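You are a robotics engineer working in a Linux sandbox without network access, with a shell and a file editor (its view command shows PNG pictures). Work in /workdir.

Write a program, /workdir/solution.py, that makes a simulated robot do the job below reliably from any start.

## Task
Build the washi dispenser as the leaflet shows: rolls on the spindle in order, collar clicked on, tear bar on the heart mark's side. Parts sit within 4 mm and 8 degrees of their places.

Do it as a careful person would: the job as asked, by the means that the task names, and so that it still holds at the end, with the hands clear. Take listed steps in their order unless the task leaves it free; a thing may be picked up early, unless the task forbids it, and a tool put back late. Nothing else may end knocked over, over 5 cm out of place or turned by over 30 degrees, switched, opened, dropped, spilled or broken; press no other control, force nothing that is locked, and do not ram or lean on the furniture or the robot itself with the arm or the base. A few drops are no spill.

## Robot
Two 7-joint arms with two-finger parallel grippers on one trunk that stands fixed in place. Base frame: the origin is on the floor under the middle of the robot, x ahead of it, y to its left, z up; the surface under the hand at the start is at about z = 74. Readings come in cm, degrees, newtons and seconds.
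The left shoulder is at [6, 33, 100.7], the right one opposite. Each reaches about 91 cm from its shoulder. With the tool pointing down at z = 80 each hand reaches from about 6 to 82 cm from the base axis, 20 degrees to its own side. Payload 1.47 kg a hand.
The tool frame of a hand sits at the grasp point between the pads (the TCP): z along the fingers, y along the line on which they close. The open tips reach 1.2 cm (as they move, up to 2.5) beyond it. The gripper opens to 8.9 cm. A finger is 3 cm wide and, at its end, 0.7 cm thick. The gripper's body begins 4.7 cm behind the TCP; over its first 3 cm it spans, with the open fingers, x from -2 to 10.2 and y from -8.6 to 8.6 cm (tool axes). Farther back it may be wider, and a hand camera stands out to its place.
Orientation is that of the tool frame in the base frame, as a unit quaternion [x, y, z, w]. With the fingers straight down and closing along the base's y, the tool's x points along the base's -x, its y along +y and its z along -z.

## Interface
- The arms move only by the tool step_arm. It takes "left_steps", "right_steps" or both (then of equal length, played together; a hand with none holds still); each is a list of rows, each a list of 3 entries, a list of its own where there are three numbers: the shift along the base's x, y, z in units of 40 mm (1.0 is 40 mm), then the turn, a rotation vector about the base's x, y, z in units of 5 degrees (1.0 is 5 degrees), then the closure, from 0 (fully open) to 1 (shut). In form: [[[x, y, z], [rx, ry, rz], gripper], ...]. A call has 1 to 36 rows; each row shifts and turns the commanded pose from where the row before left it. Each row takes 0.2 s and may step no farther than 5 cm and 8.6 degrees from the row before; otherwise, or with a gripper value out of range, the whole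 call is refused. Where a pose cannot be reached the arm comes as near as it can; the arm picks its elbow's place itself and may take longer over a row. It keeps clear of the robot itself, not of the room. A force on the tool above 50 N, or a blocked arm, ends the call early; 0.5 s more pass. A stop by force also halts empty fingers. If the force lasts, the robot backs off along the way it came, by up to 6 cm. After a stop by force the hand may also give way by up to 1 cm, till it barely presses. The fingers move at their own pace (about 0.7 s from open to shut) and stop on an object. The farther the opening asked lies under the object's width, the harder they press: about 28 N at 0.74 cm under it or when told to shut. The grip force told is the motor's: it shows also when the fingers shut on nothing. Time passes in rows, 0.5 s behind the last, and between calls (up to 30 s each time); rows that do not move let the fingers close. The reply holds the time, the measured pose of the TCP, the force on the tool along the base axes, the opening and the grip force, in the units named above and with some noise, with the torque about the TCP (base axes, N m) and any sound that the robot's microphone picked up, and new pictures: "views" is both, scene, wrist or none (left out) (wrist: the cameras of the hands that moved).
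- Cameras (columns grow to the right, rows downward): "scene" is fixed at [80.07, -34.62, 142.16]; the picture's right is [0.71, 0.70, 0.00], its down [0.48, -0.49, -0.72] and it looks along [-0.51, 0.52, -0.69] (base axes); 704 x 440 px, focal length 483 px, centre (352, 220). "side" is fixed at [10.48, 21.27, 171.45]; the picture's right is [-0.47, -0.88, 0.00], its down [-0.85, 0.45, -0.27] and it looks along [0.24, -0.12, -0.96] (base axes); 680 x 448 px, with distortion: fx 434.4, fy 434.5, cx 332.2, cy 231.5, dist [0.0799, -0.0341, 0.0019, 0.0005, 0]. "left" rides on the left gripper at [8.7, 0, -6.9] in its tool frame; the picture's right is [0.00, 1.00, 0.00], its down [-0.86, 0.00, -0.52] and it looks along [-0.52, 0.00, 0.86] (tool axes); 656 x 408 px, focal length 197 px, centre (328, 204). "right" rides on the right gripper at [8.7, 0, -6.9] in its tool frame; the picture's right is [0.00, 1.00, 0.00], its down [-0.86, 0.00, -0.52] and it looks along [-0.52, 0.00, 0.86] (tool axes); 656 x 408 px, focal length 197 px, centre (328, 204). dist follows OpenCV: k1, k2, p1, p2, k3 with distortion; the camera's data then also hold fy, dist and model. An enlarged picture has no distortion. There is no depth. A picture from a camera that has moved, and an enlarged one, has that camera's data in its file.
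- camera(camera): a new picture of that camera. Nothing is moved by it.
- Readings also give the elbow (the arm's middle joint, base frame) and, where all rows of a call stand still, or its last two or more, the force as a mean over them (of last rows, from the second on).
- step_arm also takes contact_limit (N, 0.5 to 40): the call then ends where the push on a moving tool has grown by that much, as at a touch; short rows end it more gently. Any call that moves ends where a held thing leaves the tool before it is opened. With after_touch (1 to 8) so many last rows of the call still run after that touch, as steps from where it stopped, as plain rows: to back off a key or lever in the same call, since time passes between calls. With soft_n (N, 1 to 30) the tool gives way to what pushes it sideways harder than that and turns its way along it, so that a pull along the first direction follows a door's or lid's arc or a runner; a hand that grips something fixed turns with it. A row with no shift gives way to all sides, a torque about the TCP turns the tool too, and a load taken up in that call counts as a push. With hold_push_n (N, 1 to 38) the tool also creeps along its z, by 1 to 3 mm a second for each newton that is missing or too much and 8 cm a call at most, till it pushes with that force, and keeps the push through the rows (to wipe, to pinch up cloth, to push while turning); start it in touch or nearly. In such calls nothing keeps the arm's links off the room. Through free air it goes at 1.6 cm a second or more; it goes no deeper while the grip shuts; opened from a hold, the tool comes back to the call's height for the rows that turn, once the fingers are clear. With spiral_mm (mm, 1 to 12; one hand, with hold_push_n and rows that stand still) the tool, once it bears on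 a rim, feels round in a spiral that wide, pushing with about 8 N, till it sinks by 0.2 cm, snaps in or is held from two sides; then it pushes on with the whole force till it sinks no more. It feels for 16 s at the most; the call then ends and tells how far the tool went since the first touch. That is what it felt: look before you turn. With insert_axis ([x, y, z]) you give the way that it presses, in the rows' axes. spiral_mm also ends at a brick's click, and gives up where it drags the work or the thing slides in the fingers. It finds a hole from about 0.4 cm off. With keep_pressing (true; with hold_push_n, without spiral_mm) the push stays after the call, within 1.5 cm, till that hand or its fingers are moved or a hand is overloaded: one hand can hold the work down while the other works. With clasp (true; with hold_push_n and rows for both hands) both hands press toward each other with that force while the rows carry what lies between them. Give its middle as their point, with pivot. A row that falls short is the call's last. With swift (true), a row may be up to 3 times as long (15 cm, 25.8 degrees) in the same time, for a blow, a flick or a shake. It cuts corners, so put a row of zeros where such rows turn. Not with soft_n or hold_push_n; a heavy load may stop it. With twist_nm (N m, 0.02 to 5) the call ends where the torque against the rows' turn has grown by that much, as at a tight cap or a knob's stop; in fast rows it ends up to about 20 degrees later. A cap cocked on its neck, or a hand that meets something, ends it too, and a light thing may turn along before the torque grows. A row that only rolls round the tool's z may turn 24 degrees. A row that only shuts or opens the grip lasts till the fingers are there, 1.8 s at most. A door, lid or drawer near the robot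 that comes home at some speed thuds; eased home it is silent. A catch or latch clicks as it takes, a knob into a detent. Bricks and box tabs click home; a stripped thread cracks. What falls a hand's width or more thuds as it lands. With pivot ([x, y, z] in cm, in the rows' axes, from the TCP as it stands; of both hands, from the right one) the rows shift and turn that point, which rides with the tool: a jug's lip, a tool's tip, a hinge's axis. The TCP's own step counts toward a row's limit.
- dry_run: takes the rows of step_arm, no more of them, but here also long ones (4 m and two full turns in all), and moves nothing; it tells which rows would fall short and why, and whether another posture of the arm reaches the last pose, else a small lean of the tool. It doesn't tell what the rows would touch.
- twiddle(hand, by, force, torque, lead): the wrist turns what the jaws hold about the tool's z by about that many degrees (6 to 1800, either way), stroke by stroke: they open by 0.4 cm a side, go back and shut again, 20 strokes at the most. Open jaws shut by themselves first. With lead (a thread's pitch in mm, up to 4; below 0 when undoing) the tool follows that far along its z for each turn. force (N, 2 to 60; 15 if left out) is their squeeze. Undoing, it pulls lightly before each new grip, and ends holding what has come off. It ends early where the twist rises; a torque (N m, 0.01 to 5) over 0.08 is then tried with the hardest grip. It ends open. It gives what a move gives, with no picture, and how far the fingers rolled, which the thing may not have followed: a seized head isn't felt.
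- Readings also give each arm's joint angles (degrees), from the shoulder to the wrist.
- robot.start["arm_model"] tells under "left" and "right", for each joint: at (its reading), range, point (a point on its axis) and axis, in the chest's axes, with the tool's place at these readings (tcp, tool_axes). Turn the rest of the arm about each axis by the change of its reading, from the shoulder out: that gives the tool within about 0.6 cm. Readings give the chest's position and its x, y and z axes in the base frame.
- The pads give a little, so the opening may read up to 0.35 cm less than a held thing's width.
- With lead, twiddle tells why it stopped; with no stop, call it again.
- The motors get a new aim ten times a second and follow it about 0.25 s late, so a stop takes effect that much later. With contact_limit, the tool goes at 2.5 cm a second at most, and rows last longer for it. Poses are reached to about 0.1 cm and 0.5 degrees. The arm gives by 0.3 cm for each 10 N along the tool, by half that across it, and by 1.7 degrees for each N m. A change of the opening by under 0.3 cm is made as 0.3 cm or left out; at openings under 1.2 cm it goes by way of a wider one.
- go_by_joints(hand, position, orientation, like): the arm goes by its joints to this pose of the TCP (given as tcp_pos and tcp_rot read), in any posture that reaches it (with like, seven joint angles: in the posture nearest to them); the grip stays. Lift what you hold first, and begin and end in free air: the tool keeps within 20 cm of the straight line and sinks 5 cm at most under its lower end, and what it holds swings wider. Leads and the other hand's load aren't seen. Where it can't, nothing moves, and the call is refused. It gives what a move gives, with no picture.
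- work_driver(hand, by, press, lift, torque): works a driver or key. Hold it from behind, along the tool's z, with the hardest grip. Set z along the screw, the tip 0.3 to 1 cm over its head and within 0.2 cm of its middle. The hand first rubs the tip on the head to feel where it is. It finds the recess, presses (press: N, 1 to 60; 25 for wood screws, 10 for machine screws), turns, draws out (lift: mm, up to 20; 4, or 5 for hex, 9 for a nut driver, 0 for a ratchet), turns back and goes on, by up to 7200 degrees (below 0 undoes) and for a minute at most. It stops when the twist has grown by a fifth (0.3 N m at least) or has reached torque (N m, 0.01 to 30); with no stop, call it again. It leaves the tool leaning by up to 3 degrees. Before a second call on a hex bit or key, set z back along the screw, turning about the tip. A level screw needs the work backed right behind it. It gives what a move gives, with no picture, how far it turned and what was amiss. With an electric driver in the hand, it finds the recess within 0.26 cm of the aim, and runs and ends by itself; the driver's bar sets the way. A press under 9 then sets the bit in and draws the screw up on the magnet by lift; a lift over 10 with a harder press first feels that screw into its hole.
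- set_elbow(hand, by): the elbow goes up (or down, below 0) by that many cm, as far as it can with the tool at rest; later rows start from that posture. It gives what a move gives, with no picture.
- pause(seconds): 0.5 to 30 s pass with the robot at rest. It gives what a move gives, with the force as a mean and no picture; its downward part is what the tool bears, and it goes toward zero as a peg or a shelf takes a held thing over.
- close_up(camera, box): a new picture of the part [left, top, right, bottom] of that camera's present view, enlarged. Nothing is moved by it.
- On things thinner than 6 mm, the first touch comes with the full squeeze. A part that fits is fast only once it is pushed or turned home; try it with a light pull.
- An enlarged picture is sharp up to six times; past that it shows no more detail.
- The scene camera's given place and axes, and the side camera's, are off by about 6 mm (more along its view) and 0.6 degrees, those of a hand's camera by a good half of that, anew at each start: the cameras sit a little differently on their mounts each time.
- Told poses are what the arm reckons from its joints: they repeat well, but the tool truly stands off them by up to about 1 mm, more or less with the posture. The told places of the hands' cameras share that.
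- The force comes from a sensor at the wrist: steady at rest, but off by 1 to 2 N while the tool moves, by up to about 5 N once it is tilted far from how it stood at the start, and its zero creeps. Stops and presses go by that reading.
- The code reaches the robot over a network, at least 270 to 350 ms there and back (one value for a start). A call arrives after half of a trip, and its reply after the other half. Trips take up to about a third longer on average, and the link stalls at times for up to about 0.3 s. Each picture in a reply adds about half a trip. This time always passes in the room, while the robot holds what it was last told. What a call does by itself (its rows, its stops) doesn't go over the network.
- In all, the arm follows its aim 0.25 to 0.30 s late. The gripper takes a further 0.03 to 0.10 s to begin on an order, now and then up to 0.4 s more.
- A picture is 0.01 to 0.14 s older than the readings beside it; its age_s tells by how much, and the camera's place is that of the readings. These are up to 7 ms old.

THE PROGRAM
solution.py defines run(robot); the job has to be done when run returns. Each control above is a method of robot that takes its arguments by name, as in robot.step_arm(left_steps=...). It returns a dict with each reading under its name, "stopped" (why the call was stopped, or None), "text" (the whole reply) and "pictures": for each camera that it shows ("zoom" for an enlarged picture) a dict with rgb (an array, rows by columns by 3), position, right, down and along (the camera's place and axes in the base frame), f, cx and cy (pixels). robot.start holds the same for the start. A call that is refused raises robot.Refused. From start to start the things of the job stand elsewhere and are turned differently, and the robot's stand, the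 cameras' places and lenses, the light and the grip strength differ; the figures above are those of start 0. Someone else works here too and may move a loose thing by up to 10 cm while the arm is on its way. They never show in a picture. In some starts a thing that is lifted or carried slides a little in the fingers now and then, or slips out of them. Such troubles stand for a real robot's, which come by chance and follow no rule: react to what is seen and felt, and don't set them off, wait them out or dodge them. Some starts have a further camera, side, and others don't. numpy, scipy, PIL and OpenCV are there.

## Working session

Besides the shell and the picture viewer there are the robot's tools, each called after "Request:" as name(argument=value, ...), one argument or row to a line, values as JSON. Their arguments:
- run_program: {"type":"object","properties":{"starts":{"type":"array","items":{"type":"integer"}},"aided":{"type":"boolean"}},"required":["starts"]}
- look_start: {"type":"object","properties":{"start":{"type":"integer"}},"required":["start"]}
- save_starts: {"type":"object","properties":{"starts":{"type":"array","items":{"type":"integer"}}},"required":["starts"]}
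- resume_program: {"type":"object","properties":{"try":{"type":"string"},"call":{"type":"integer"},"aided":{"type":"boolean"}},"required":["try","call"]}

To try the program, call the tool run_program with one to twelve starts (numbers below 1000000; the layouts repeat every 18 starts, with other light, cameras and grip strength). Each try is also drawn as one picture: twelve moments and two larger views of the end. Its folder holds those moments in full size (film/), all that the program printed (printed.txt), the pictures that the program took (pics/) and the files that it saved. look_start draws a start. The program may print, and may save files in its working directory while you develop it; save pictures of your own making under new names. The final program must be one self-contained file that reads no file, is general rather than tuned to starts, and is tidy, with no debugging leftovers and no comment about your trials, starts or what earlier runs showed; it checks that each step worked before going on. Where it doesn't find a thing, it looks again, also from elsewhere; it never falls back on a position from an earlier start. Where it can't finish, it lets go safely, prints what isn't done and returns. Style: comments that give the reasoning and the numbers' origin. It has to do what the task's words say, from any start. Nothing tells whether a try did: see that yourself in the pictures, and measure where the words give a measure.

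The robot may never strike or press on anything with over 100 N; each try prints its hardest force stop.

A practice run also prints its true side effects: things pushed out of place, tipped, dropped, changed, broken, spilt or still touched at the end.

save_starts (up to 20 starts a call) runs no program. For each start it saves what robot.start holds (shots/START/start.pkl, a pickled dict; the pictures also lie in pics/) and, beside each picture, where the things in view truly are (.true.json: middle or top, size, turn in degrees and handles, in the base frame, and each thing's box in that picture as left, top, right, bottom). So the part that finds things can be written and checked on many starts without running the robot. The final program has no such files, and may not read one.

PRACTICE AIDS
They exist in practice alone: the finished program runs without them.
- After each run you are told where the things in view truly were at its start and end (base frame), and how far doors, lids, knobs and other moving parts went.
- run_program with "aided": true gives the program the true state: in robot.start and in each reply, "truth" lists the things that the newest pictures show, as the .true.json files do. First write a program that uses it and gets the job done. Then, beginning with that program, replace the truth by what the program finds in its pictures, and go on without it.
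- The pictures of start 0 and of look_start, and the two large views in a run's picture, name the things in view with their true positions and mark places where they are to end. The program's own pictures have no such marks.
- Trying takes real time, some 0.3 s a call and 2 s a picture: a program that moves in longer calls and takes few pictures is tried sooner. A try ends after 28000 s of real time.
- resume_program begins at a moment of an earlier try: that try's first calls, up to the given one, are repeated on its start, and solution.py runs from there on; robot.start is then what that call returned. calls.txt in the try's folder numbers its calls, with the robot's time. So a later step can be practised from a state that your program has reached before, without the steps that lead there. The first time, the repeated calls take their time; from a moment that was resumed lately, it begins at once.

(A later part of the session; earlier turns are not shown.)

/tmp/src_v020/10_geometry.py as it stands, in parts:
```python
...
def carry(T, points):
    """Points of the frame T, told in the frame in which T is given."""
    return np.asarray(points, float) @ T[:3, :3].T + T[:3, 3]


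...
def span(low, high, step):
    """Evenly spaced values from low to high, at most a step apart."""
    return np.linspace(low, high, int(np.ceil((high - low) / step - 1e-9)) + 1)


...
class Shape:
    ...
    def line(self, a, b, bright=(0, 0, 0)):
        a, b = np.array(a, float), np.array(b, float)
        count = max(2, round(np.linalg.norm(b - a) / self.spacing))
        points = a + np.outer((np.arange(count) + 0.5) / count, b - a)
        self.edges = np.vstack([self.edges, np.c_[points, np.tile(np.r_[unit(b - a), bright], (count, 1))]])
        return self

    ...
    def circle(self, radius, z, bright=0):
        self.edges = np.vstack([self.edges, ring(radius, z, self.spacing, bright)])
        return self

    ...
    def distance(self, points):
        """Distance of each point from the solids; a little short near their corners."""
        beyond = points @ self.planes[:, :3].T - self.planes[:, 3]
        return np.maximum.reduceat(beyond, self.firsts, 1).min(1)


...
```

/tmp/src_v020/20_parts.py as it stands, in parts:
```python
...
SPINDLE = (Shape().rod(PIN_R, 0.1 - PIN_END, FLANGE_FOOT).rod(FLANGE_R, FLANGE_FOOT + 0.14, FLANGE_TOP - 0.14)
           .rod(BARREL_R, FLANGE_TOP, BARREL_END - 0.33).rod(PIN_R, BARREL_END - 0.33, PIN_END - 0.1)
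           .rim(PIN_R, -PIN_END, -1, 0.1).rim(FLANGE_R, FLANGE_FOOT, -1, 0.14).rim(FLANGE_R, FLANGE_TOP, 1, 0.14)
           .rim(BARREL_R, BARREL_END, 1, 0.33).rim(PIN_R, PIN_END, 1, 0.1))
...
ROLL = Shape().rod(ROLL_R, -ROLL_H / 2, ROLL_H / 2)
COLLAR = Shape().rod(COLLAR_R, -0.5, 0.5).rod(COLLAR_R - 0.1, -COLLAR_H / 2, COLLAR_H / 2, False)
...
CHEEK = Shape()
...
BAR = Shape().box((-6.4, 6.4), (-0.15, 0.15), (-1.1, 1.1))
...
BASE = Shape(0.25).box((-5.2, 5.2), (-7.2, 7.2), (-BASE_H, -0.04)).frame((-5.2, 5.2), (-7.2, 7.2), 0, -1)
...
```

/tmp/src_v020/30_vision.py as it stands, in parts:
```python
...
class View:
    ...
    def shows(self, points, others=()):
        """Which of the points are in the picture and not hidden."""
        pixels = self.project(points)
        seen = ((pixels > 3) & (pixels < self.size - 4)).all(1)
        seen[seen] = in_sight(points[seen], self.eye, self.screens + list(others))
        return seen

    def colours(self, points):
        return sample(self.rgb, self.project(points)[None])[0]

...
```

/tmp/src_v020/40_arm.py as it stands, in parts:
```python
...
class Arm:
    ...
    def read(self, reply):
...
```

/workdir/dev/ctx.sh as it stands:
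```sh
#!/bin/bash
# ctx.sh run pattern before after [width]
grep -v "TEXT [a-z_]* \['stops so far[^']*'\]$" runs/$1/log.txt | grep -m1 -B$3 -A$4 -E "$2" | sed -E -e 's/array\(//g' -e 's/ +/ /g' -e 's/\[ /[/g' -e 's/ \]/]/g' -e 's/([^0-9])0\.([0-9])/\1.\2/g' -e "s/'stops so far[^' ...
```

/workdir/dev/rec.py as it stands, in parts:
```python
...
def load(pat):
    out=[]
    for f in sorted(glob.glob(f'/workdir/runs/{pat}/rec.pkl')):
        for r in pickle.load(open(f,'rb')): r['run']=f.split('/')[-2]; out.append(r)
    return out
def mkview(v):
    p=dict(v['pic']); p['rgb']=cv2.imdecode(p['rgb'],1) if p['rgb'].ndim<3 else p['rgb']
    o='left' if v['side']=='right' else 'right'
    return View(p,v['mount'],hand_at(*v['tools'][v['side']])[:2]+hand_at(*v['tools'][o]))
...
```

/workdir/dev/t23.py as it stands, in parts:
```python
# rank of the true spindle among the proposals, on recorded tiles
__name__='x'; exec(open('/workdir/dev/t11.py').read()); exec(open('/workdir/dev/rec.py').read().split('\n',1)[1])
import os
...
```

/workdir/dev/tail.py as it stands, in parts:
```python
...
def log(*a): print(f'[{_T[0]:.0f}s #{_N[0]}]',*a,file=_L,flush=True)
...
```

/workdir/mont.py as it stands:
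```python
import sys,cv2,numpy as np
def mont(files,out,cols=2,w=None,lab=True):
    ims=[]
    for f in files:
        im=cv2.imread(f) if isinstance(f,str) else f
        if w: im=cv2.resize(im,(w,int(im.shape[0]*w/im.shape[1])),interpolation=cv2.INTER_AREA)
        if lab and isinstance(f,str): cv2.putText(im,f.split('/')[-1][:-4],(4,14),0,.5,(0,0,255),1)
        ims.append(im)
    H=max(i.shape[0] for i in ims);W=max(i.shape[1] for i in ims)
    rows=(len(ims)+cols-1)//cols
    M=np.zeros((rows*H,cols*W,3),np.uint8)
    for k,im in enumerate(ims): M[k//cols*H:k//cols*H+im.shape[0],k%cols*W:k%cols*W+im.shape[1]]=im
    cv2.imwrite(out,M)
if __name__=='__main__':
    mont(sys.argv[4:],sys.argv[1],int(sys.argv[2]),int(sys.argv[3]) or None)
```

View /workdir/v/a.png

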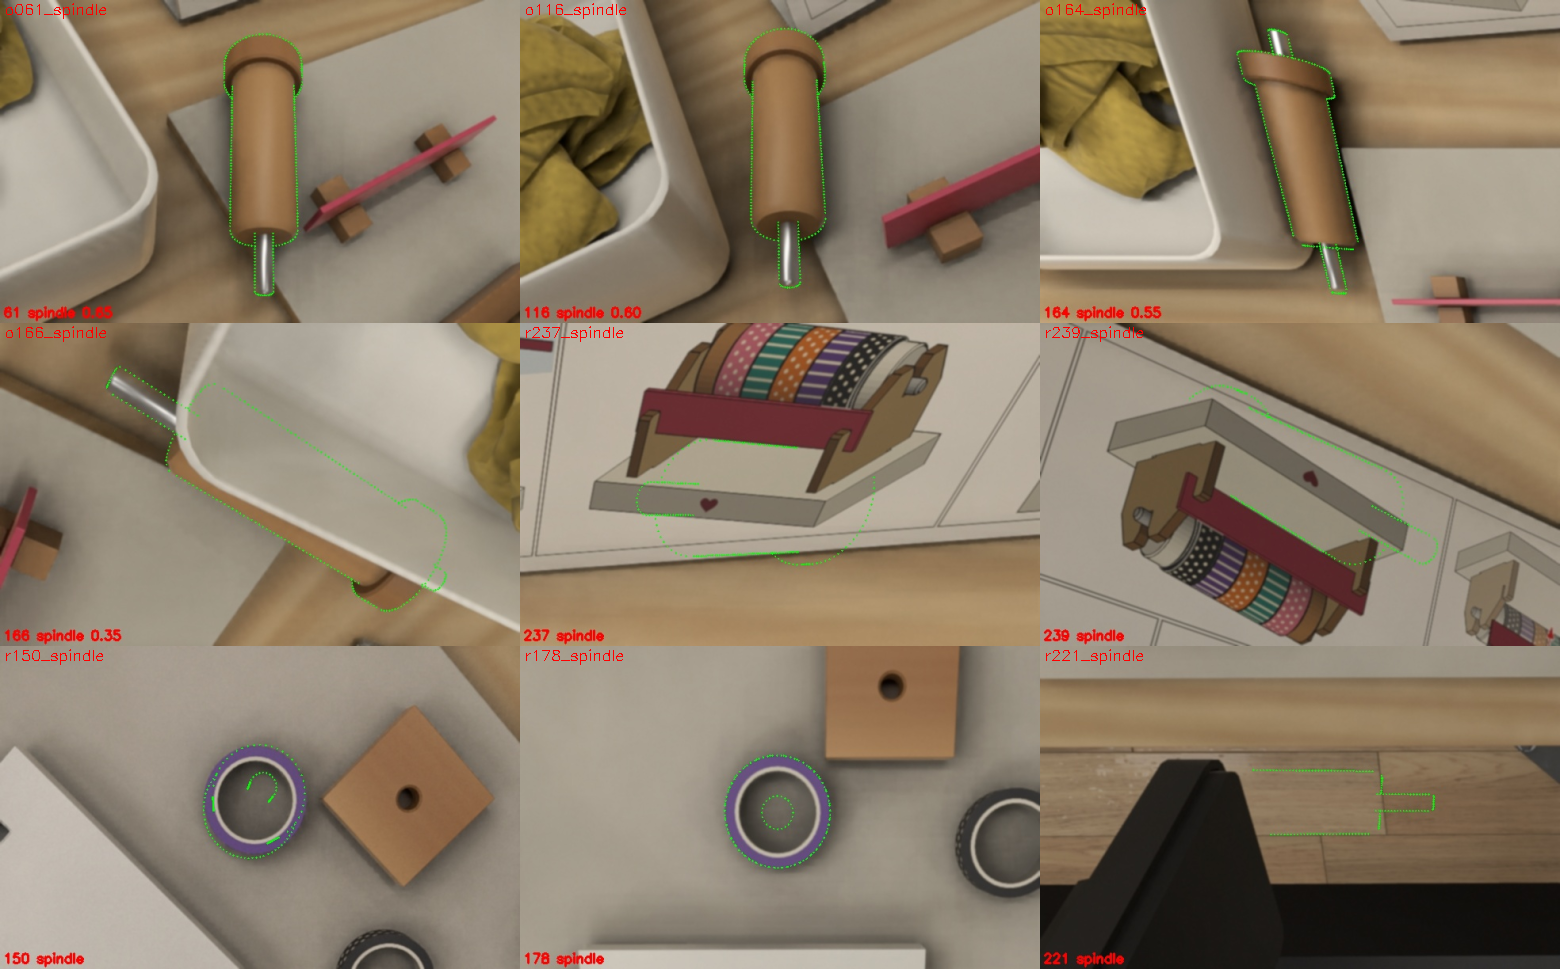

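```bash
cd /workdir && dev/ctx.sh 021_start320 'tear bar has left' 14 400 200 | grep -vE "examine (pink|first|second|coll|spin)|colour" | head -130
```

```text
[737s #346] CONFIRM spindle 2 .6 449 [.03 -.12 .11 .94 .5 0.] | host .68 969 [.07 .01 -.02 -.01 -.01 .25] | obs [[.11, 0. , .25])] ('ERR', [.05, -.13, .05]), np.float64(.8))
[742s #347] swing right [32.07 -33. 109.71] [0. -42. -0. 131. -0. 91. 0.] dq .3
[742s #347] STEP tear bar
[742s #347] PLAN tear bar left [2. -3. -0. 143. 2. 39. -89.] w .3 G [0. 0. 1.98] [0. 0. -1.] open 2.1 .3s
[744s #348] swing left [35.62 8.09 90.] [51. 16. 4. 111. -24. 90. -26.] dq .3
[746s #349] swing left [45.42 31.11 90.] [3. -10. -1. 140. 2. 49. -89.] dq 1.0
[747s #350] swing left [45.52 31.12 84.47] [4. -3. -1. 143. 2. 39. -89.] dq 1.1
[747s #351] examine tear bar .78 280 [45.68 31.03 76.08] [-0. .02 1.] d [.43 1.03]
[750s #352] line left [45.67 30.94 82.47] err [-.07 -.11 -.02] [.18 -.22 -.25] F [.1, -.8, -.5] w 2.16 
[753s #353] line left [45.67 30.84 78.47] err [-.05 -0. .01] [.18 -.22 -.25] F [.2, -.9, -.4] w 2.16 
[756s #355] open left -.7 -> .28 24.9 F [.5, -.9, -.4]
[758s #356] line left [45.63 30.84 80.99] err [-.1 .02 .04] [-.08 .08 -0.] F [.3, -.8, -1.1] w .28 
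[760s #357] line left [45.63 30.84 84.99] err [-.11 .02 -.03] [-.08 -.08 0.] F [.6, -.7, -.8] w .28 
[762s #358] TEXT go_by_joints ['stopped (left hand): the held thing left the tool; the commanded pose is now the measured one']
[762s #358] TROUBLE the tear bar has left the fingers
[765s #360] line left [37.16 16.6 92.68] err [.08 .24 -.04] [0. 0. 0.] F [.3, -.6, -.7] w .0 
[768s #362] open left 8.9 -> 8.88 .1 F [.2, -.8, -.6]
[771s #364] swing left [41.17 13.51 108.4] [24. -19. -1. 119. 10. 76. -69.] dq .5
[771s #365] examine tear bar .26 312 [37.92 16.68 86.86] [.1 -.06 .99] d [.87 7.61]
[771s #365] RECOG tear bar [40.41 16.07 86.39] [-.01 .44 .9] [-1. -.06 .01]
[775s #366] swing left [35.04 12.97 106.39] [45. -30. 1. 132. -18. 74. -100.] dq .3
[775s #367] examine tear bar .04 306 [40.38 16.15 86.4] [-.03 .4 .91] d [.09 3.33]
[775s #367] VERIFY tear bar [40.41 16.07 86.39] REFUTED
[778s #368] swing left [41.13 13.51 108.36] [24. -19. -1. 119. 10. 76. -68.] dq .4
[778s #369] examine tear bar .18 307 [37.71 16.64 86.66] [-.05 -.01 1.] d [.68 3.31]
[778s #370] examine tear bar .35 295 [30.35 12.48 80.67] [-.03 0. 1.] d [1.08 1.59]
[778s #370] RECOG tear bar [30.12 11.14 80.13] [.26 -.5 .82] [-.95 -0. .3]
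[782s #371] swing left [23.87 11.13 100.07] [62. -49. 1. 154. -17. 67. -112.] dq .3
[782s #372] examine tear bar .06 289 [30.66 11.6 80.62] [.29 -.53 .8] d [.86 2.63]
[782s #372] VERIFY tear bar [30.12 11.14 80.13] REFUTED
[786s #373] swing left [41.13 13.4 108.42] [24. -19. -1. 118. 10. 76. -69.] dq .3
[786s #374] examine tear bar .24 313 [37.91 16.69 86.87] [.09 -.01 1.] d [.87 6.61]
[786s #374] RECOG tear bar [40.39 16.03 85.94] [-.02 .54 .84] [-1. -.06 .01]
[786s #375] examine tear bar .34 294 [30.34 12.47 80.64] [-.03 0. 1.] d [1.08 1.46]
[786s #375] RECOG tear bar [30.32 12.54 80.79] [.29 .25 .92] [-.95 -0. .3]
[791s #376] swing left [30.26 6.22 100.78] [53. -10. 2. 120. -10. 86. -33.] dq 1.7
[791s #377] examine tear bar .37 305 [29.65 12.85 81.03] [.28 .35 .89] d [.77 7.45]
[791s #377] RECOG tear bar [29.4 12.42 81.04] [.06 -.23 .97] [-1. -0. .06]
[791s #377] VERIFY tear bar [30.32 12.54 80.79] [.96 31.02]
[791s #377] PLAN tear bar left [47. -12. 0. 142. -7. 62. -39.] w .3 G [0. 0. 1.98] [0. 0. -1.] open 2.1 .5s
[796s #378] swing left [29.87 10.52 88.8] [49. -12. -2. 142. -8. 62. -38.] dq 2.5
[796s #379] examine tear bar .42 311 [29.26 12.49 81.61] [.08 -.19 .98] d [.59 2.59]
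[796s #379] TROUBLE the tear bar is no longer where it was
[800s #381] line left [29.88 10.53 91.8] err [0. .03 .07] [-.08 -.08 -.01] F [.1, -.3, -.5] w 8.88 
[804s #383] swing left [38.62 12.36 108.36] [32. -27. -1. 126. 2. 70. -15.] dq 1.3
[804s #384] examine tear bar .44 282 [30.63 12.57 80.96] [.34 -.23 .91] d [1.24 17.3]
[804s #384] RECOG tear bar [27.63 12.73 81.93] [.43 .01 .9] [-.9 -0. .43]
[808s #385] swing left [27.67 6.61 101.94] [56. -13. 2. 121. -10. 88. -31.] dq 1.5
[808s #386] examine tear bar .19 306 [28.18 12.67 81.84] [.43 .01 .9] d [.55 .47]
[808s #386] VERIFY tear bar [27.63 12.73 81.93] REFUTED
[811s #387] swing left [38.68 12.37 108.4] [32. -27. -1. 126. 3. 70. -15.] dq .7
[811s #388] examine tear bar .24 283 [29.98 12.61 80.88] [.07 -.21 .98] d [.63 3.91]
[811s #388] RECOG tear bar [27.48 12.72 82.23] [.43 -.06 .9] [-.9 -0. .43]
[811s #389] examine tear bar .31 286 [30.65 12.49 80.57] [-.03 .03 1.] d [.82 2.72]
[811s #389] RECOG tear bar [30.52 11.4 80.61] [.34 -.25 .91] [-.94 -0. .35]
[817s #390] swing left [30.58 5.3 100.62] [53. -8. 2. 118. -10. 86. -33.] dq 2.6
[817s #391] examine tear bar .28 306 [29.81 11.53 80.79] [.41 -.19 .89] d [.74 6.14]
[817s #391] RECOG tear bar [29.13 11.47 80.69] [.07 -0. 1.] [-1. 0. .07]
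[817s #391] VERIFY tear bar [30.52 11.4 80.61] [1.4 21.98]
[817s #391] PLAN tear bar right [61. 13. -0. 115. 4. 55. 148.] w .3 G [0. 0. 1.98] [0. 0. -1.] open 2.1 .4s
[822s #392] swing left [31.91 33.12 109.71] [0. -42. -0. 131. -0. 91. -0.] dq .1
[824s #393] swing right [44.11 -33.02 114.73] [0. -16. -0. 104. -0. 92. 0.] dq .1
[828s #394] swing right [29.64 11.45 88.61] [60. 13. 1. 114. 4. 55. 148.] dq 1.2
[828s #395] examine tear bar .56 309 [29.21 10.78 82.04] [.06 .01 1.] d [1.52 .74]
[828s #395] PLAN tear bar right [60. 11. 0. 114. 3. 57. -31.] w .3 G [0. 0. 1.98] [0. 0. -1.] open 2.1 .5s
[834s #396] swing right [29.67 10.79 89.91] [58. 11. 3. 114. 2. 57. -31.] dq 2.8
[834s #397] examine tear bar .56 311 [29.25 11.73 82.53] [.05 -.05 1.] d [1.07 3.54]
[837s #398] line right [29.58 11.41 88.48] err [.03 .02 .02] [.1 -.09 .01] F [-.6, .3, -.4] w 2.12 
[839s #399] line right [29.36 11.63 84.5] err [.01 .04 .01] [.1 -.09 .01] F [-.7, .6, -.8] w 2.12 
[842s #401] open right -.7 -> .0 20.3 F [-.9, .4, -.7]
[842s #401] TROUBLE the fingers closed to .0 cm on the tear bar
[847s #405] open right 1.3 -> 1.28 .0 F [-.8, .5, -.6]
[850s #406] line right [29.68 11.37 89.49] err [.04 .13 -0.] [.08 .08 -0.] F [-.5, .3, -.9] w 1.28 
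[853s #407] line right [29.72 11.5 93.49] err [.08 .14 .01] [0. 0. 0.] F [-.7, .2, -.9] w 1.28 
[856s #409] open right 8.9 -> 8.84 .1 F [-.8, .4, -.9]
[860s #410] swing right [56.37 -27.46 93.56] [1. 8. 4. 113. 5. 58. -32.] dq 1.0
[862s #411] swing right [32. -32.96 109.72] [0. -42. 0. 131. -0. 91. 0.] dq .4
[863s #412] swing left [38.69 12.39 108.42] [31. -27. -0. 126. 2. 70. -15.] dq .6
[863s #413] examine tear bar .31 290 [28.33 11.72 82.97] [.02 -.04 1.] d [1.02 2.28]
[863s #413] RECOG tear bar [27.91 12.02 83.15] [.42 .18 .89] [.9 0. -.43]
[867s #414] swing left [27.83 5.89 103.2] [56. -12. 2. 118. -10. 90. -31.] dq 2.1
[867s #415] examine tear bar .18 306 [28.21 11.97 83.09] [.43 .15 .89] d [.31 4.75]
[867s #415] VERIFY tear bar [27.91 12.02 83.15] REFUTED
[870s #416] swing left [38.64 12.36 108.39] [32. -27. -1. 126. 2. 70. -14.] dq 1.0
[870s #417] examine tear bar .31 290 [28.34 11.72 82.98] [.01 -.05 1.] d [1.03 2.5]
[870s #417] RECOG tear bar [27.9 11.74 83.15] [.42 .18 .89] [.9 0. -.43]
[870s #418] examine tear bar .32 292 [30.65 12.49 80.58] [-.03 .03 1.] d [.82 2.55]
[870s #418] RECOG tear bar [30.31 10.41 80.05] [.3 -.51 .8] [-.94 -0. .35]
[876s #419] swing left [30.31 4.31 100.08] [54. -6. 2. 117. -10. 85. -31.] dq 2.2
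[876s #420] examine tear bar .51 305 [29.09 10.43 80.41] [.05 -.52 .85] d [1.28 17.04]
[876s #420] RECOG tear bar [29.01 11.26 79.25] [.05 -.52 .85] [-1. 0. .06]
[876s #420] VERIFY tear bar [30.31 10.41 80.05] [1.75 17.04]
[876s #420] PLAN tear bar left [48. -9. 0. 143. -6. 58. 141.] w .3 G [-.18 0. 2.24] [.34 0. -.94] open 2.1 .4s
[883s #421] swing left [29.51 9.03 87.13] [43. -9. 5. 142. -5. 58. 141.] dq 5.0
[883s #422] examine tear bar .6 288 [29.29 11.25 79.25] [.03 -.52 .85] d [.28 1.36]
[886s #423] line left [29.52 9.45 85.17] err [-.01 .02 .01] [-.15 -.07 -.15] F [.2, -.7, -.1] w 2.12 
[888s #424] line left [29.37 10.24 81.25] err [-.11 .02 .01] [-.15 -.07 -.15] F [.4, -.6, -.2] w 2.12 
[891s #426] open left -.7 -> .0 20.0 F [.1, -.5, -.4]
[891s #426] TROUBLE the fingers closed to .0 cm on the tear bar
[896s #429] open left 1.3 -> 1.28 .1 F [-.3, -.5, -.3]
[898s #430] line left [29.44 9.28 86.18] err [-0. -.05 .01] [-0. -.16 -.02] F [.0, -.5, -.6] w 1.28 
[902s #431] line left [29.44 9.23 93.19] err [.01 .08 .04] [0. .16 .02] F [-.1, -.4, -.6] w 1.28 
[906s #433] open left 8.9 -> 8.88 .1 F [.1, -.5, -.4]
[909s #435] swing left [38.72 7.45 108.42] [42. -13. 2. 112. -11. 81. 91.] dq 1.3
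[909s #436] examine tear bar .53 301 [29.61 11.24 79.25] [.29 -.52 .8] d [.32 17.9]
[909s #436] RECOG tear bar [29.93 11.29 79.23] [.18 -.86 .49] [.94 0. -.34]
[913s #437] swing left [29.9 17.47 99.29] [20. -46. -0. 153. 19. 67. 104.] dq 1.0
[913s #438] examine tear bar .18 225 [29.98 10.34 79.77] [.2 -.78 .59] d [1.09 7.63]
[913s #438] VERIFY tear bar [29.93 11.29 79.23] REFUTED
[916s #439] swing left [38.73 7.41 108.42] [41. -13. 2. 112. -11. 81. 90.] dq 2.3
[916s #440] examine tear bar .33 262 [29.69 11.6 79.26] [.25 -.5 .83] d [.52 15.42]
[916s #440] RECOG tear bar [29.93 11.27 79.24] [.18 -.86 .48] [.94 0. -.35]
[916s #441] examine tear bar .34 300 [30.98 12.04 80.97] [-.02 -.15 .99] d [.67 9.39]
[916s #441] RECOG tear bar [30.35 12.11 80.37] [.31 -.45 .84] [-.94 -0. .35]
[921s #442] swing left [33.45 17.43 100.35] [16. -29. 0. 139. 19. 76. 71.] dq .8
[921s #443] examine tear bar .56 308 [30.28 12.18 80.36] [.3 -.45 .84] d [.09 .83]
[921s #443] RECOG tear bar [30.28 12.18 80.36] [.3 -.45 .84] [-.94 -0. .33]
[921s #443] VERIFY tear bar [30.35 12.11 80.37] [.09 .83]
[924s #444] swing left [36.94 17.57 99.8] [13. -16. -0. 129. 20. 81. 52.] dq .6
[926s #446] swing left [38.4 8.62 99.75] [34. 7. 1. 102. 4. 95. 9.] dq .7
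[926s #447] CONFIRM tear bar 2 .08 561 [-.05 0. -.04 -.04 -2.04 -.94] | host .66 1612 [.02 .06 .15 .42 .18 -.1] | obs [[.1 , .12, .22])] ('ERR', [-1.02, .12, -.22]), np.float64(34.2))
[926s #447] PLAN tear bar left [35. -2. -0. 132. 6. 70. 120.] w .3 G [-1.68 -0. 2.24] [.34 0. -.94] open 1.3 .2s
[932s #448] swing left [33.15 12.01 88.57] [34. -2. 0. 132. 6. 70. 121.] dq .4
[932s #449] examine tear bar .56 299 [30.34 11.96 80.39] [.28 -.46 .84] d [.22 1.09]
[934s #450] line left [32.47 11.92 86.77] err [-.02 0. -.03] [-.28 .24 -.22] F [.2, -.4, -.4] w 1.28 
[937s #451] line left [31.21 12.43 83.01] err [.03 .01 -.02] [-.2 .16 -.24] F [.1, -.3, .0] w 1.28 
[940s #453] open left -.7 -> .0 22.8 F [.2, -.3, -.6]
[940s #453] TROUBLE the fingers closed to .0 cm on the tear bar
[944s #456] open left 1.3 -> 1.28 .1 F [.5, -.4, -.2]
[946s #457] line left [32.82 11.82 87.7] err [.01 -.01 -.03] [0. 0. 0.] F [.3, -.4, -.4] w 1.28 
```

```bash
cd /workdir && cat src/10_geometry.py
```

```text
import copy
import functools
import heapq
import itertools

import cv2
import numpy as np
from scipy.spatial.transform import Rotation

# ------------------------------------------------------------------ frames
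# Lengths are in cm and angles in degrees. A pose is a 4 x 4 matrix.

X, Y, Z = np.eye(3)


def unit(v):
    return v / np.maximum(np.linalg.norm(v, axis=-1, keepdims=True), 1e-9)


def turn(rotvec):
    return Rotation.from_rotvec(np.array(rotvec, float), degrees=True).as_matrix()


def rotvec(R):
    return Rotation.from_matrix(R[:3, :3]).as_rotvec(degrees=True)


def pose(position=(0, 0, 0), R=np.eye(3)):
    T = np.eye(4)
    T[:3, :3], T[:3, 3] = R, position
    return T


def inv(T):
    return pose(-T[:3, :3].T @ T[:3, 3], T[:3, :3].T)


def carry(T, points):
    """Points of the frame T, told in the frame in which T is given."""
    return np.asarray(points, float) @ T[:3, :3].T + T[:3, 3]


def shifted(T, by):
    return pose(by) @ T


def nudged(T, change):
    """T after a shift and a turn (six numbers) in its own axes."""
    return T @ pose(change[:3], turn(change[3:6]))


def angle(a, b):
    return np.degrees(np.arccos(np.clip(unit(a) @ unit(b), -1, 1)))


def heading(v):
    return np.degrees(np.arctan2(v[1], v[0]))


def swing(a, b):
    """The shortest turn that takes direction a to direction b."""
    axis = np.cross(a, b)
    return turn(angle(a, b) * unit(axis if np.linalg.norm(axis) > 1e-9 else np.cross(a, X + 0.1 * Y)))


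def apart(A, B):
    """Distance and angle between two poses."""
    return np.linalg.norm(A[:3, 3] - B[:3, 3]), np.linalg.norm(rotvec(inv(A) @ B))


def between(A, B, share):
    return pose(A[:3, 3] + share * (B[:3, 3] - A[:3, 3]),
                turn(share * rotvec(B[:3, :3] @ A[:3, :3].T)) @ A[:3, :3])


def span(low, high, step):
    """Evenly spaced values from low to high, at most a step apart."""
    return np.linspace(low, high, int(np.ceil((high - low) / step - 1e-9)) + 1)


# ------------------------------------------------------------------ shapes

def ring(radius, z, spacing, bright=0):
    """Edge points round the z axis."""
    t = np.linspace(0, 2 * np.pi, max(24, round(2 * np.pi * radius / spacing)), endpoint=False)
    out = np.c_[np.cos(t), np.sin(t), 0 * t]
    return np.c_[radius * out + z * Z, np.cross(Z, out), bright * out]


class Shape:
    """A rigid thing: convex solids (for occlusion and clearance) and the edges that a camera sees.

    An edge point has a tangent and, where one side of it is always the brighter one, a direction
    toward that side. Round parts also have tubes and soft rims, which show only where they make the outline.
    """

    def __init__(self, spacing=0.15):
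        self.spacing = spacing
        self.planes, self.firsts = np.zeros((0, 4)), []     # outward normal and offset; each solid's first
        self.wire = np.zeros((0, 3))                        # points along the solids' own edges
        self.edges, self.tubes, self.rims = np.zeros((0, 9)), [], []
        self.stretch = np.ones(3)                           # of the edges alone, for a ring that is squeezed

    def prism(self, outline, low, high, axes=(0, 1, 2)):
        """The hull of an outline in the first two of the axes, drawn out along the third."""
        a = cv2.convexHull(np.float32(outline))[:, 0].astype(float)
        b = np.roll(a, -1, 0)
        n = unit((b - a) @ [[0, -1], [1, 0]])
        order = np.argsort(axes)
        normals = np.vstack([np.c_[n, np.zeros(len(n))], Z, -Z])[:, order]
        step = 3 * self.spacing
        rim = np.vstack([np.linspace(p, q, int(np.linalg.norm(q - p) / step) + 1, False) for p, q in zip(a, b)])
        wire = [np.c_[rim, np.full(len(rim), z)] for z in (low, high)]
        wire += [np.c_[a, np.full(len(a), z)] for z in span(low, high, step)[1:-1]]
        return self.solids(np.c_[normals, np.r_[(n * a).sum(1), high, -low]], [0], np.vstack(wire)[:, order])

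    def solids(self, planes, firsts, wire):
        self.firsts = self.firsts + [len(self.planes) + first for first in firsts]
        self.planes, self.wire = np.vstack([self.planes, planes]), np.vstack([self.wire, wire])
        self.middle = (self.wire.min(0) + self.wire.max(0)) / 2
        self.radius = np.linalg.norm(self.wire - self.middle, axis=1).max()
        return self

    def box(self, x, y, z):
        return self.prism(list(itertools.product(x, y)), *z)

    def rod(self, radius, low, high, outlined=True):
        t = np.linspace(0, 2 * np.pi, 20, endpoint=False)
        if outlined:
            self.tubes.append((radius, low, high))
        return self.prism(radius * np.c_[np.cos(t), np.sin(t)], low, high)

    def line(self, a, b, bright=(0, 0, 0)):
        a, b = np.array(a, float), np.array(b, float)
        count = max(2, round(np.linalg.norm(b - a) / self.spacing))
        points = a + np.outer((np.arange(count) + 0.5) / count, b - a)
        self.edges = np.vstack([self.edges, np.c_[points, np.tile(np.r_[unit(b - a), bright], (count, 1))]])
        return self

    def frame(self, x, y, z, bright=0):
        """A level rectangle; bright is 1 if it is brighter outside, -1 if inside."""
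        c = np.array([(x[0], y[0], z), (x[1], y[0], z), (x[1], y[1], z), (x[0], y[1], z)], float)
        for a, b in zip(c, np.roll(c, -1, 0)):
            self.line(a, b, bright * unit(np.cross(b - a, Z)))
        return self

    def circle(self, radius, z, bright=0):
        self.edges = np.vstack([self.edges, ring(radius, z, self.spacing, bright)])
        return self

    def rim(self, radius, z, face, rounding):
        """The rounded edge between a tube and its end, which faces up (1) or down (-1)."""
        self.rims.append((ring(radius - rounding, z - face * rounding, self.spacing), face, rounding))
        return self

    def joined(self, other, T):
        """This shape with another one set at T in it. Outlines of round parts are kept only about z."""
        both, R = copy.copy(self), T[:3, :3]
        normals = other.planes[:, :3] @ R.T
        both.solids(np.c_[normals, other.planes[:, 3] + normals @ T[:3, 3]], other.firsts, carry(T, other.wire))
        both.edges = np.vstack([self.edges, np.c_[carry(T, other.edges[:, :3]), other.edges[:, 3:6] @ R.T,
                                                  other.edges[:, 6:] @ R.T]])
        if R[2, 2] > 0.99:
            both.tubes = self.tubes + [(radius, low + T[2, 3], high + T[2, 3]) for radius, low, high in other.tubes]
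            both.rims = self.rims + [(core + T[2, 3] * np.eye(9)[2], *rest) for core, *rest in other.rims]
        return both

    def squeezed(self, share):
        """This round shape as an oval that is narrower by that share along y."""
        oval = copy.copy(self)
        oval.stretch = np.array([1, 1 - share, 1])
        return oval

    def outline(self, eye):
        """The edge points that show from eye (in the shape's frame), with the tubes' outlines."""
        eye = eye / self.stretch
        # The markings on a face run together where it is seen at a graze.
        facing = np.abs((np.cross(self.edges[:, 3:6], self.edges[:, 6:]) * unit(eye - self.edges[:, :3])).sum(1))
        rows, distance = [self.edges[(facing > 0.2) | ~self.edges[:, 6:].any(1)]], np.hypot(eye[0], eye[1])
        for radius, low, high in self.tubes:
            if distance > 1.5 * radius:
                z = span(low, high, self.spacing)[1:-1]
                for side in (-1, 1):
                    t = np.arctan2(eye[1], eye[0]) + side * np.arccos(radius / distance)
                    row = [radius * np.cos(t), radius * np.sin(t), 0, 0, 0, 1, 0, 0, 0]
                    rows.append(row + np.outer(z, np.eye(9)[2]))
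        for core, face, rounding in self.rims:
            # The outline runs where the surface is square to the line of sight.
            normals = unit(np.cross(core[:, 3:6], eye - core[:, :3]))
            normals *= face * np.sign(normals[:, 2:])
            rows.append((core + np.pad(rounding * normals, ((0, 0), (0, 6))))[(normals * core[:, :3])[:, :2].sum(1) > 0])
        rows = np.vstack(rows)
        return rows[~self.hides(rows[:, :3], eye, -0.012)] * np.tile(self.stretch, 3)

    def hides(self, points, eye, grow):
        """Which of the points the solids, grown by that much, hide from eye."""
        room = self.planes[:, 3] + grow - points @ self.planes[:, :3].T
        rate = (eye - points) @ self.planes[:, :3].T
        rate[np.abs(rate) < 1e-9] = 1e-9
        enter = np.maximum.reduceat(np.where(rate < 0, room / rate, 0), self.firsts, 1)
        leave = np.minimum.reduceat(np.where(rate > 0, room / rate, 1), self.firsts, 1)
        return (np.maximum(enter, 0) < np.minimum(leave, 1)).any(1)

    def distance(self, points):
        """Distance of each point from the solids; a little short near their corners."""
        beyond = points @ self.planes[:, :3].T - self.planes[:, 3]
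        return np.maximum.reduceat(beyond, self.firsts, 1).min(1)


def gap(these, those, enough=3.0):
    """The least distance between two lists of (shape, pose), counted no farther than enough."""
    for (a, A), (b, B) in itertools.product(these, those):
        a_in_b = inv(B) @ A
        if b.distance(carry(a_in_b, [a.middle]))[0] > a.radius + enough:
            continue
        for one, other, T in ((a, b, a_in_b), (b, a, inv(a_in_b))):
            points = carry(T, one.wire)
            points = points[((points - other.middle) ** 2).sum(1) < (other.radius + enough) ** 2]
            if len(points):
                enough = min(enough, other.distance(points).min())
        if enough < 0:
            break
    return enough


def in_sight(points, eye, screens):
    """Which of the points none of the screens, a list of (shape, pose), hides from eye."""
    seen = np.ones(len(points), bool)
    for shape, T in screens:
        back = inv(T)
        ends, start = carry(back, points[seen]), carry(back, eye)
        rays = unit(ends - start)
        if (np.linalg.norm(np.cross(rays, shape.middle - start), axis=1) < shape.radius).any():
            seen[seen] = ~shape.hides(ends, start, 0.04)
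    return seen


def cheapest(candidates):
    """Best-first search; returns the best candidate's result, or None.

    A candidate is a generator that yields the costs it runs into, test by test, and returns its result.
    So the slow tests are spent on the promising ones alone.
    """
    heap = [(0.0, k, candidate) for k, candidate in enumerate(candidates)]
    while heap:
        cost, k, candidate = heapq.heappop(heap)
        try:
            cost += next(candidate)
        except StopIteration as end:
            return end.value
        if cost < np.inf:
            heapq.heappush(heap, (cost, k, candidate))
    return None
```

```bash
cd /workdir && cat src/30_vision.py; cat dev/rec.py dev/env.py; du -sh runs; df -h /workdir | tail -1
```

```text
# ------------------------------------------------------------------ seeing
# Things are found by their edges: a shape's edge points are projected into a picture, and its
# pose is changed till they lie on the picture's edges. That holds under any light and colour cast.

class View:
    """A hand camera's picture, with the camera's pose and what stood in front of it at the time."""

    def __init__(self, picture, mount, screens=()):
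        axes = np.c_[picture["right"], picture["down"], picture["along"]]
        self.told = pose(picture["position"], Rotation.from_matrix(axes).as_matrix())
        self.pose = self.told @ mount
        self.f = picture["f"]
        self.centre = np.array([picture["cx"], picture["cy"]]) - 0.5
        self.screens = list(screens)
        self.rgb = cv2.GaussianBlur(np.float32(picture["rgb"]), (0, 0), 0.8)
        self.size = np.array(self.rgb.shape[1::-1])
        self.slopes = [cv2.Sobel(self.rgb, cv2.CV_32F, k, 1 - k, scale=1 / 8) for k in (1, 0)]
        # Most of a picture is plain, so the median slope is its grain.
        self.faint = 1.0 + 2 * np.median(np.linalg.norm(self.slopes[0], axis=2))

    @property
    def eye(self):
        return self.pose[:3, 3]

    def project(self, points):
        q = carry(inv(self.pose), points)
        return self.f * q[..., :2] / np.maximum(q[..., 2:], 0.1) + self.centre

    def shows(self, points, others=()):
        """Which of the points are in the picture and not hidden."""
        pixels = self.project(points)
        seen = ((pixels > 3) & (pixels < self.size - 4)).all(1)
        seen[seen] = in_sight(points[seen], self.eye, self.screens + list(others))
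        return seen

    def colours(self, points):
        return sample(self.rgb, self.project(points)[None])[0]

    def trace(self, shape, T, others=None):
        """A shape's edge points (in its own frame), their pixels, normals and brighter sides."""
        edges = shape.outline(carry(inv(T), self.eye))
        if others is not None:
            edges = edges[self.shows(carry(T, edges[:, :3]), others)]
        pixels, ahead, beside = (self.project(carry(T, edges[:, :3] + 0.01 * step))
                                 for step in (0, edges[:, 3:6], edges[:, 6:]))
        normals = unit(ahead - pixels) @ [[0, 1], [-1, 0]]
        bright = np.sign(((beside - pixels) * normals).sum(1)) * edges[:, 6:].any(1)
        return edges[:, :3], pixels, normals, bright

    def pull(self, points, normals):
        """How many pixels each point moves along its normal for a cm of each direction."""
        q = carry(inv(self.pose), points)
        inward = -(q[:, :2] * normals).sum(1) / q[:, 2]
        return (self.f / q[:, 2:] * np.c_[normals, inward]) @ self.pose[:3, :3].T

    def peaks(self, pixels, normals, bright, reach):
        """Strength (0 to 1) and exact offset of the edges found along each normal, a column a pixel."""
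        steps = np.arange(-reach - 1, reach + 2)
        tangents = normals @ [[0, -1], [1, 0]]
        rays = pixels[:, None] + steps[:, None] * normals[:, None]
        gx, gy = (sum(sample(g, rays + k * tangents[:, None]) for k in (-1.5, 0, 1.5)) / 3 for g in self.slopes)
        across, along = (gx * d[:, :1, None] + gy * d[:, 1:, None] for d in (normals, tangents))
        size = np.linalg.norm(across, axis=2) * (bright[:, None] * across.sum(2) >= 0)
        before, here, after = size[:, :-2], size[:, 1:-1], size[:, 2:]
        clear = np.maximum(here - 1.5 * np.linalg.norm(along, axis=2)[:, 1:-1] - 0.5 * self.faint, 0)
        strength = clear / (clear + self.faint) * (here > before) * (here >= after)
        return strength, steps[1:-1] + 0.5 * (before - after) / np.minimum(before - 2 * here + after, -1e-6)

    def edge_maps(self, slack):
        """For 16 directions of slope, and then for 8 of either sign: is there such an edge nearby?"""
        maps = np.zeros((24,) + self.rgb.shape[:2], np.float32)
        for k in range(8):
            c, s = np.float32([np.cos(k * np.pi / 8), np.sin(k * np.pi / 8)])
            across, along = c * self.slopes[0] + s * self.slopes[1], c * self.slopes[1] - s * self.slopes[0]
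            clear = np.maximum(np.linalg.norm(across, axis=2) - 2 * np.linalg.norm(along, axis=2) - self.faint, 0)
            maps[16 + k] = clear / (clear + 3 * self.faint)
            maps[k] = maps[16 + k] * (across.sum(2) > 0)
            maps[8 + k] = maps[16 + k] - maps[k]
        disc = cv2.getStructuringElement(cv2.MORPH_ELLIPSE, (2 * round(slack) + 1,) * 2)
        maps = np.array([cv2.GaussianBlur(cv2.dilate(m, disc), (0, 0), max(slack / 2, 0.5)) for m in maps])
        maps -= 0.7 * maps[16:].mean(0)     # a pattern has edges of all directions and speaks for nothing
        maps[:, [0, -1]] = maps[:, :, [0, -1]] = 0
        return maps


def sample(image, pixels):
    return cv2.remap(image, np.float32(pixels), None, cv2.INTER_LINEAR, borderMode=cv2.BORDER_REPLICATE)


def four_sides(pixels, normals, count):
    """So many of an outline's points, by index, from each of its two long and two short sides."""
    outward = normals @ [1, 1j] * np.sign(((pixels - pixels.mean(0)) * normals).sum(1))
    side = np.round((np.angle(outward) - np.angle((outward ** 2).sum()) / 2) / (np.pi / 2)) % 4
    members = [np.flatnonzero(side == k) for k in np.unique(side)]
    return np.array([some[np.linspace(0, len(some) - 1, count).astype(int)] for some in members])


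def propose(view, shape, stances, area, count, step=0.3, known=()):
    """The likeliest poses, with scores, of a shape that stands in one of its stances somewhere in an area.

    A stance is a pose at x = y = 0; the area is (x from, x to, y from, y to). Places that are hidden by
    the known things, a list of (shape, pose), are left out.
    """
    maps = view.edge_maps(0.8 * step * view.f / (view.eye[2] - BOARD_Z))
    width, height = view.size
    lens = np.array([[view.f, 0, view.centre[0]], [0, view.f, view.centre[1]], [0, 0, 1]]) @ inv(view.pose)[:3]
    found = []
    # Within a cell of some 10 cm a thing shows the same sides, so its edges are worked out once a cell.
    xs, ys = span(area[0], area[1], 36 * step), span(area[2], area[3], 36 * step)
    for x, y in itertools.product(zip(xs, xs[1:]), zip(ys, ys[1:])):
        places = np.array(list(itertools.product(np.arange(*x, step), np.arange(*y, step), [0])))
        places = places[view.shows(places + (BOARD_Z + 2.5) * Z, known)]
        if not len(places):
            continue
        moves = np.float32(places @ lens[:, :3].T)
        scores = []
        for stance in stances:
            points, pixels, normals, bright = view.trace(shape, shifted(stance, places.mean(0)))
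            some = four_sides(pixels, normals, 18)
            slope = np.round(np.arctan2(normals[:, 1], normals[:, 0]) * 8 / np.pi).astype(int)
            layer = np.where(bright == 0, 16 + slope % 8, (slope + 8 * (bright < 0)) % 16)[some]
            at = np.float32(carry(stance, points[some]) @ lens[:, :3].T + lens[:, 3])
            u, v, w = (moves[:, k, None, None] + at[..., k] for k in range(3))
            w = np.maximum(w, 0.1)
            u, v = (u / w + 0.5).clip(0, width - 1).astype(np.int32), (v / w + 0.5).clip(0, height - 1).astype(np.int32)
            # The roots favour a guess that is borne out on all sides over one that lies along some long edge.
            sides = maps.ravel()[(layer * height + v) * width + u].mean(2)
            scores.append(np.sqrt(sides.clip(0)).mean(1) ** 2)
        scores = np.array(scores)
        for _ in range(5):
            stance, place = np.unravel_index(scores.argmax(), scores.shape)
            found.append((scores[stance, place], shifted(stances[stance], places[place])))
            scores[:, np.linalg.norm(places - places[place], axis=1) < 6 * step] = -1
    return distinct(found, 5 * step)[:count]


def distinct(found, spacing):
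    """Of a list of (score, pose), the best one in each spot, best first."""
    best = []
    for score, T in sorted(found, key=lambda item: -item[0]):
        if all(np.linalg.norm(T[:2, 3] - B[:2, 3]) > spacing for _, B in best):
            best.append((score, T))
    return best


class Fit:
    """A shape's pose, as guessed and then as the pictures tell it.

    doubt holds the guess's standard deviations: three shifts and three turns in the given axes
    (the base frame's if left out) about the given point (the shape's origin if left out).
    """

    def __init__(self, shape, guess, doubt, axes=np.eye(3), about=None):
        self.shape, self.guess, self.doubt = shape, guess, np.array(doubt, float)
        self.frame = pose(guess[:3, 3] if about is None else about, axes)
        self.change = np.zeros(6)
        self.matches = []       # for each view: the view, edge points, and the pixels, normals and weights found
        self.count = 0          # how many edge points were in view
        self.score = 0.0        # how much of the shape's edges the pictures bear out, 0 to 1

    @property
    def pose(self):
        return nudged(self.frame, self.change) @ inv(self.frame) @ self.guess

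    def leverage(self, view, points, normals):
        """Pixels along the normals for a unit of each of the six changes."""
        at = carry(self.pose, points)
        return wrench(nudged(self.frame, self.change), at, view.pull(at, normals))

    def search(self, views, others, wide):
        """Try many changes, ever closer round the best ones, for the one that lies on most edges."""
        levers, strengths = [], []
        for view in views:
            points, pixels, normals, bright = view.trace(self.shape, self.pose, others)
            if len(points):
                levers.append(self.leverage(view, points, normals))
                strengths.append(view.peaks(pixels, normals, bright, 90)[0])
        if not levers:
            return
        some = slice(None, None, 1 + sum(map(len, levers)) // 250)
        lever, strength = np.vstack(levers)[some], np.float32(np.vstack(strengths)[some])
        strength[:, [0, -1]] = 0
        doubt = self.doubt * wide
        spread = np.sqrt(((lever * doubt) ** 2).sum(1).mean())
        random = np.random.default_rng(0)
        best = np.zeros((1, 6))
        for blur in np.geomspace(np.clip(spread / 4, 1.2, 12), 1.2, 5):
            soft = np.zeros_like(strength)
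            for k in range(-int(2 * blur), int(2 * blur) + 1):
                soft = np.maximum(soft, np.roll(strength, k, 1) * np.exp(-0.5 * (k / blur) ** 2))
            soft[:, [0, -1]] = 0
            scatter = np.linalg.inv(lever.T @ lever / len(lever) / spread ** 2 * (len(best) > 1) + np.diag(doubt ** -2))
            tries = best[random.integers(len(best), size=4000)]
            tries = np.vstack([best, tries + random.normal(size=tries.shape) @ np.linalg.cholesky(scatter).T])
            columns = (tries @ lever.T + 90.5).clip(0, 180).astype(int)
            scores = soft[np.arange(len(soft)), columns].mean(1) - 0.004 * (((self.change + tries) / self.doubt) ** 2).sum(1)
            best, spread = tries[np.argsort(-scores)[:25]], 1.5 * blur
        self.change = self.change + best[0]

    def match(self, views, others, slack):
        """Pair each edge point with the picture's edge that is strongest and nearest."""
        self.matches, scores = [], []
        for view in views:
            points, pixels, normals, bright = view.trace(self.shape, self.pose, others)
            if len(points):
                strength, offset = view.peaks(pixels, normals, bright, int(3 * slack))
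                worth = strength * np.exp(-0.5 * (offset / slack) ** 2)
                pick = np.arange(len(points)), worth.argmax(1)
                self.matches.append((view, points, pixels + offset[pick].clip(-20, 20)[:, None] * normals,
                                     normals, worth[pick]))
                scores.append(worth[pick])
        self.count = sum(map(len, scores))
        self.score = np.concatenate(scores).sum() / max(self.count, 40) if scores else 0.0

    def settle(self, views, others=()):
        """Search twice, once with shifts alone at first, which is surer where the turn is about right."""
        start, results = self.change, []
        for first in (np.array([1, 1, 1, 0.1, 0.1, 0.1]), 1):
            self.change = start
            for wide in (first, 0.4):
                self.search(views, others, wide)
            for slack in (2.5, 1.8, 1.3):
                self.match(views, others, slack)
                adjust([self])
            self.match(views, others, 1.3)
            results.append((self.score, self.change))
        self.change = max(results, key=lambda result: result[0])[1]
        self.match(views, others, 1.3)
        return self


def wrench(frame, points, pulls):
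    """Carry the pulls at points over to shifts (cm) and turns (degrees) of a frame in its own axes."""
    pulls = pulls @ frame[:3, :3]
    return np.c_[pulls, np.radians(np.cross(carry(inv(frame), points), pulls))]


def adjust(fits, loose=(), view_doubt=1.0, mount_doubt=1e-6):
    """Least squares over the fits' matches; returns the change of the loose views' common mount.

    The loose views' poses may give, each by view_doubt and all together by mount_doubt. So things that
    show in one picture are measured against each other, free of the camera's own error.
    """
    doubt = np.concatenate([fit.doubt for fit in fits] + [np.ones(6) * view_doubt] * len(loose)
                           + [np.ones(6) * mount_doubt])
    x = np.concatenate([fit.change for fit in fits] + [np.zeros(6 * len(loose) + 6)])
    first = [view.pose for view in loose]
    for step in range(10 if loose else 3):
        normal, gradient = np.diag(doubt ** -2), x / doubt ** 2
        for k, fit in enumerate(fits):
            for view, points, pixels, normals, weights in fit.matches:
                at = carry(fit.pose, points)
                miss = ((view.project(at) - pixels) * normals).sum(1)
                J = np.zeros((len(at), len(x)))
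                J[:, 6 * k:6 * k + 6] = fit.leverage(view, points, normals)
                if view in loose:
                    j = 6 * (len(fits) + loose.index(view))
                    J[:, j:j + 6] = J[:, -6:] = -wrench(view.pose, at, view.pull(at, normals))
                # Far misses count for little, once loose views have had a few rounds to move into place.
                weights = weights / (1 + (miss / (30 if loose and step < 3 else 0.8)) ** 2)
                normal += J.T @ (weights[:, None] * J)
                gradient += J.T @ (weights * miss)
        x -= np.linalg.solve(normal, gradient)
        changes = x.reshape(-1, 6)
        for fit, change in zip(fits, changes):
            fit.change = change.copy()
        for view, T, change in zip(loose, first, changes[len(fits):]):
            view.pose = nudged(nudged(T, changes[-1]), change)
    return nudged(np.eye(4), x[-6:])


def best_fit(fits, views, others=()):
    return max((fit.settle(views, others) for fit in fits), key=lambda fit: fit.score)
exec(open('/workdir/dev/env.py').read())
def load(pat):
    out=[]
    for f in sorted(glob.glob(f'/workdir/runs/{pat}/rec.pkl')):
        for r in pickle.load(open(f,'rb')): r['run']=f.split('/')[-2]; out.append(r)
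    return out
def mkview(v):
    p=dict(v['pic']); p['rgb']=cv2.imdecode(p['rgb'],1) if p['rgb'].ndim<3 else p['rgb']
    o='left' if v['side']=='right' else 'right'
    return View(p,v['mount'],hand_at(*v['tools'][v['side']])[:2]+hand_at(*v['tools'][o]))
def zooms(run):
    calls=[int(l.split()[0]) for l in open(f'/workdir/runs/{run}/calls.txt') if 'close_up' in l]
    return dict(zip(calls,sorted(glob.glob(f'/workdir/runs/{run}/pics/*_zoom.png'),key=lambda f:int(f.split('/')[-1].split('_')[0]))))
import sys,glob,pickle,json,time; sys.path.insert(0,'/workdir')
for _f in sorted(glob.glob('/workdir/src/*.py')): exec(compile(open(_f).read(),_f,'exec'))
from mont import mont
np.set_printoptions(precision=2,suppress=True,linewidth=160)
def overlay(view,items,others=(),text=''):
    im=np.uint8(view.rgb[:,:,::-1]).copy()
    for sh,T in items:
        for u in view.trace(sh,T,[o for o in others if o[0] is not sh])[1]: cv2.circle(im,tuple(int(a) for a in np.round(u*8)),7,(0,255,0),-1,shift=3)
    cv2.putText(im,text,(4,400),0,.55,(0,0,255),2)
    return im
3.2G	runs
/dev/vda        252G  4.7G   77G   6% /
```

```bash
cd /workdir && ls runs/021_start341 | grep -v jpg; cat > dev/t30.py <<'EOF'
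exec(open('/workdir/dev/rec.py').read())
K={'base':BASE,'spindle':SPINDLE,'collar':COLLAR,'bar':BAR,'cheek':CHEEK,'roll':ROLL}
def inner(shape):
    p=np.array(list(itertools.product(*(span(a+.13,b-.13,.4) for a,b in zip(shape.wire.min(0),shape.wire.max(0))))))
    return p[shape.distance(p)<-.1]
I={k:inner(v) for k,v in K.items()}
out=[]
for d in sorted(glob.glob('runs/01[4-9]*')+glob.glob('runs/02*')):
    try: R=load(d.split('/')[-1])
    except Exception as e: continue
    loaded=False
    for r in R:
        if r['what']=='sight' and r['name']=='collar': loaded=True
        if r['what']!='examine' or r['score']<.35: continue
        k=r['name'].split()[-1]
        if k=='spindle' and loaded: continue
        v=mkview(r['view']); p=carry(r['pose'],I[k]); p=p[v.shows(p)]
        if len(p)<5: continue
        c=np.log(v.colours(p)+3)
        out.append((r['run'],r['n'],k,r['score'],r['pose'],np.c_[c[:,0]-c[:,1],c[:,1]-c[:,2],c[:,1]]))
pickle.dump(out,open('/tmp/skin.pkl','wb')); print(len(out))
EOF
time python3 dev/t30.py
```

```text
calls.txt
film
film.png
log.txt
pics
printed.txt
rec.pkl
solution.py
1485
real	0m19.306s
user	0m17.546s
sys	0m1.707s
```

```bash
cd /workdir && cat > dev/t31.py <<'EOF'
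import pickle,numpy as np,cv2
O=pickle.load(open('/tmp/skin.pkl','rb'))
ims=[]
for k in ('base','spindle','collar','bar','cheek','roll'):
    im=np.full((400,500,3),255,np.uint8)
    P=lambda a,b:(int(150+a*220),int(300-b*250))
    for a in np.arange(-.5,1.6,.25): cv2.line(im,P(a,-1),P(a,2),(220,220,220)); cv2.putText(im,f'{a:g}',(P(a,0)[0]-8,395),0,.35,0)
    for b in np.arange(-.25,1.3,.25): cv2.line(im,P(-1,b),P(2,b),(220,220,220)); cv2.putText(im,f'{b:g}',(2,P(0,b)[1]),0,.35,0)
    for run,n,kk,s,T,c in O:
        if kk==k:
            m=np.median(c,0); cv2.circle(im,P(m[0],m[1]),2,(0,160,0) if s>.55 else (255,0,0) if s>.45 else (0,0,255),-1)
    cv2.putText(im,k,(40,20),0,.6,0); ims.append(im)
cv2.imwrite('v/a.png',np.vstack([np.hstack(ims[:3]),np.hstack(ims[3:])]))
EOF
python3 dev/t31.py
```

```text
(no output)
```

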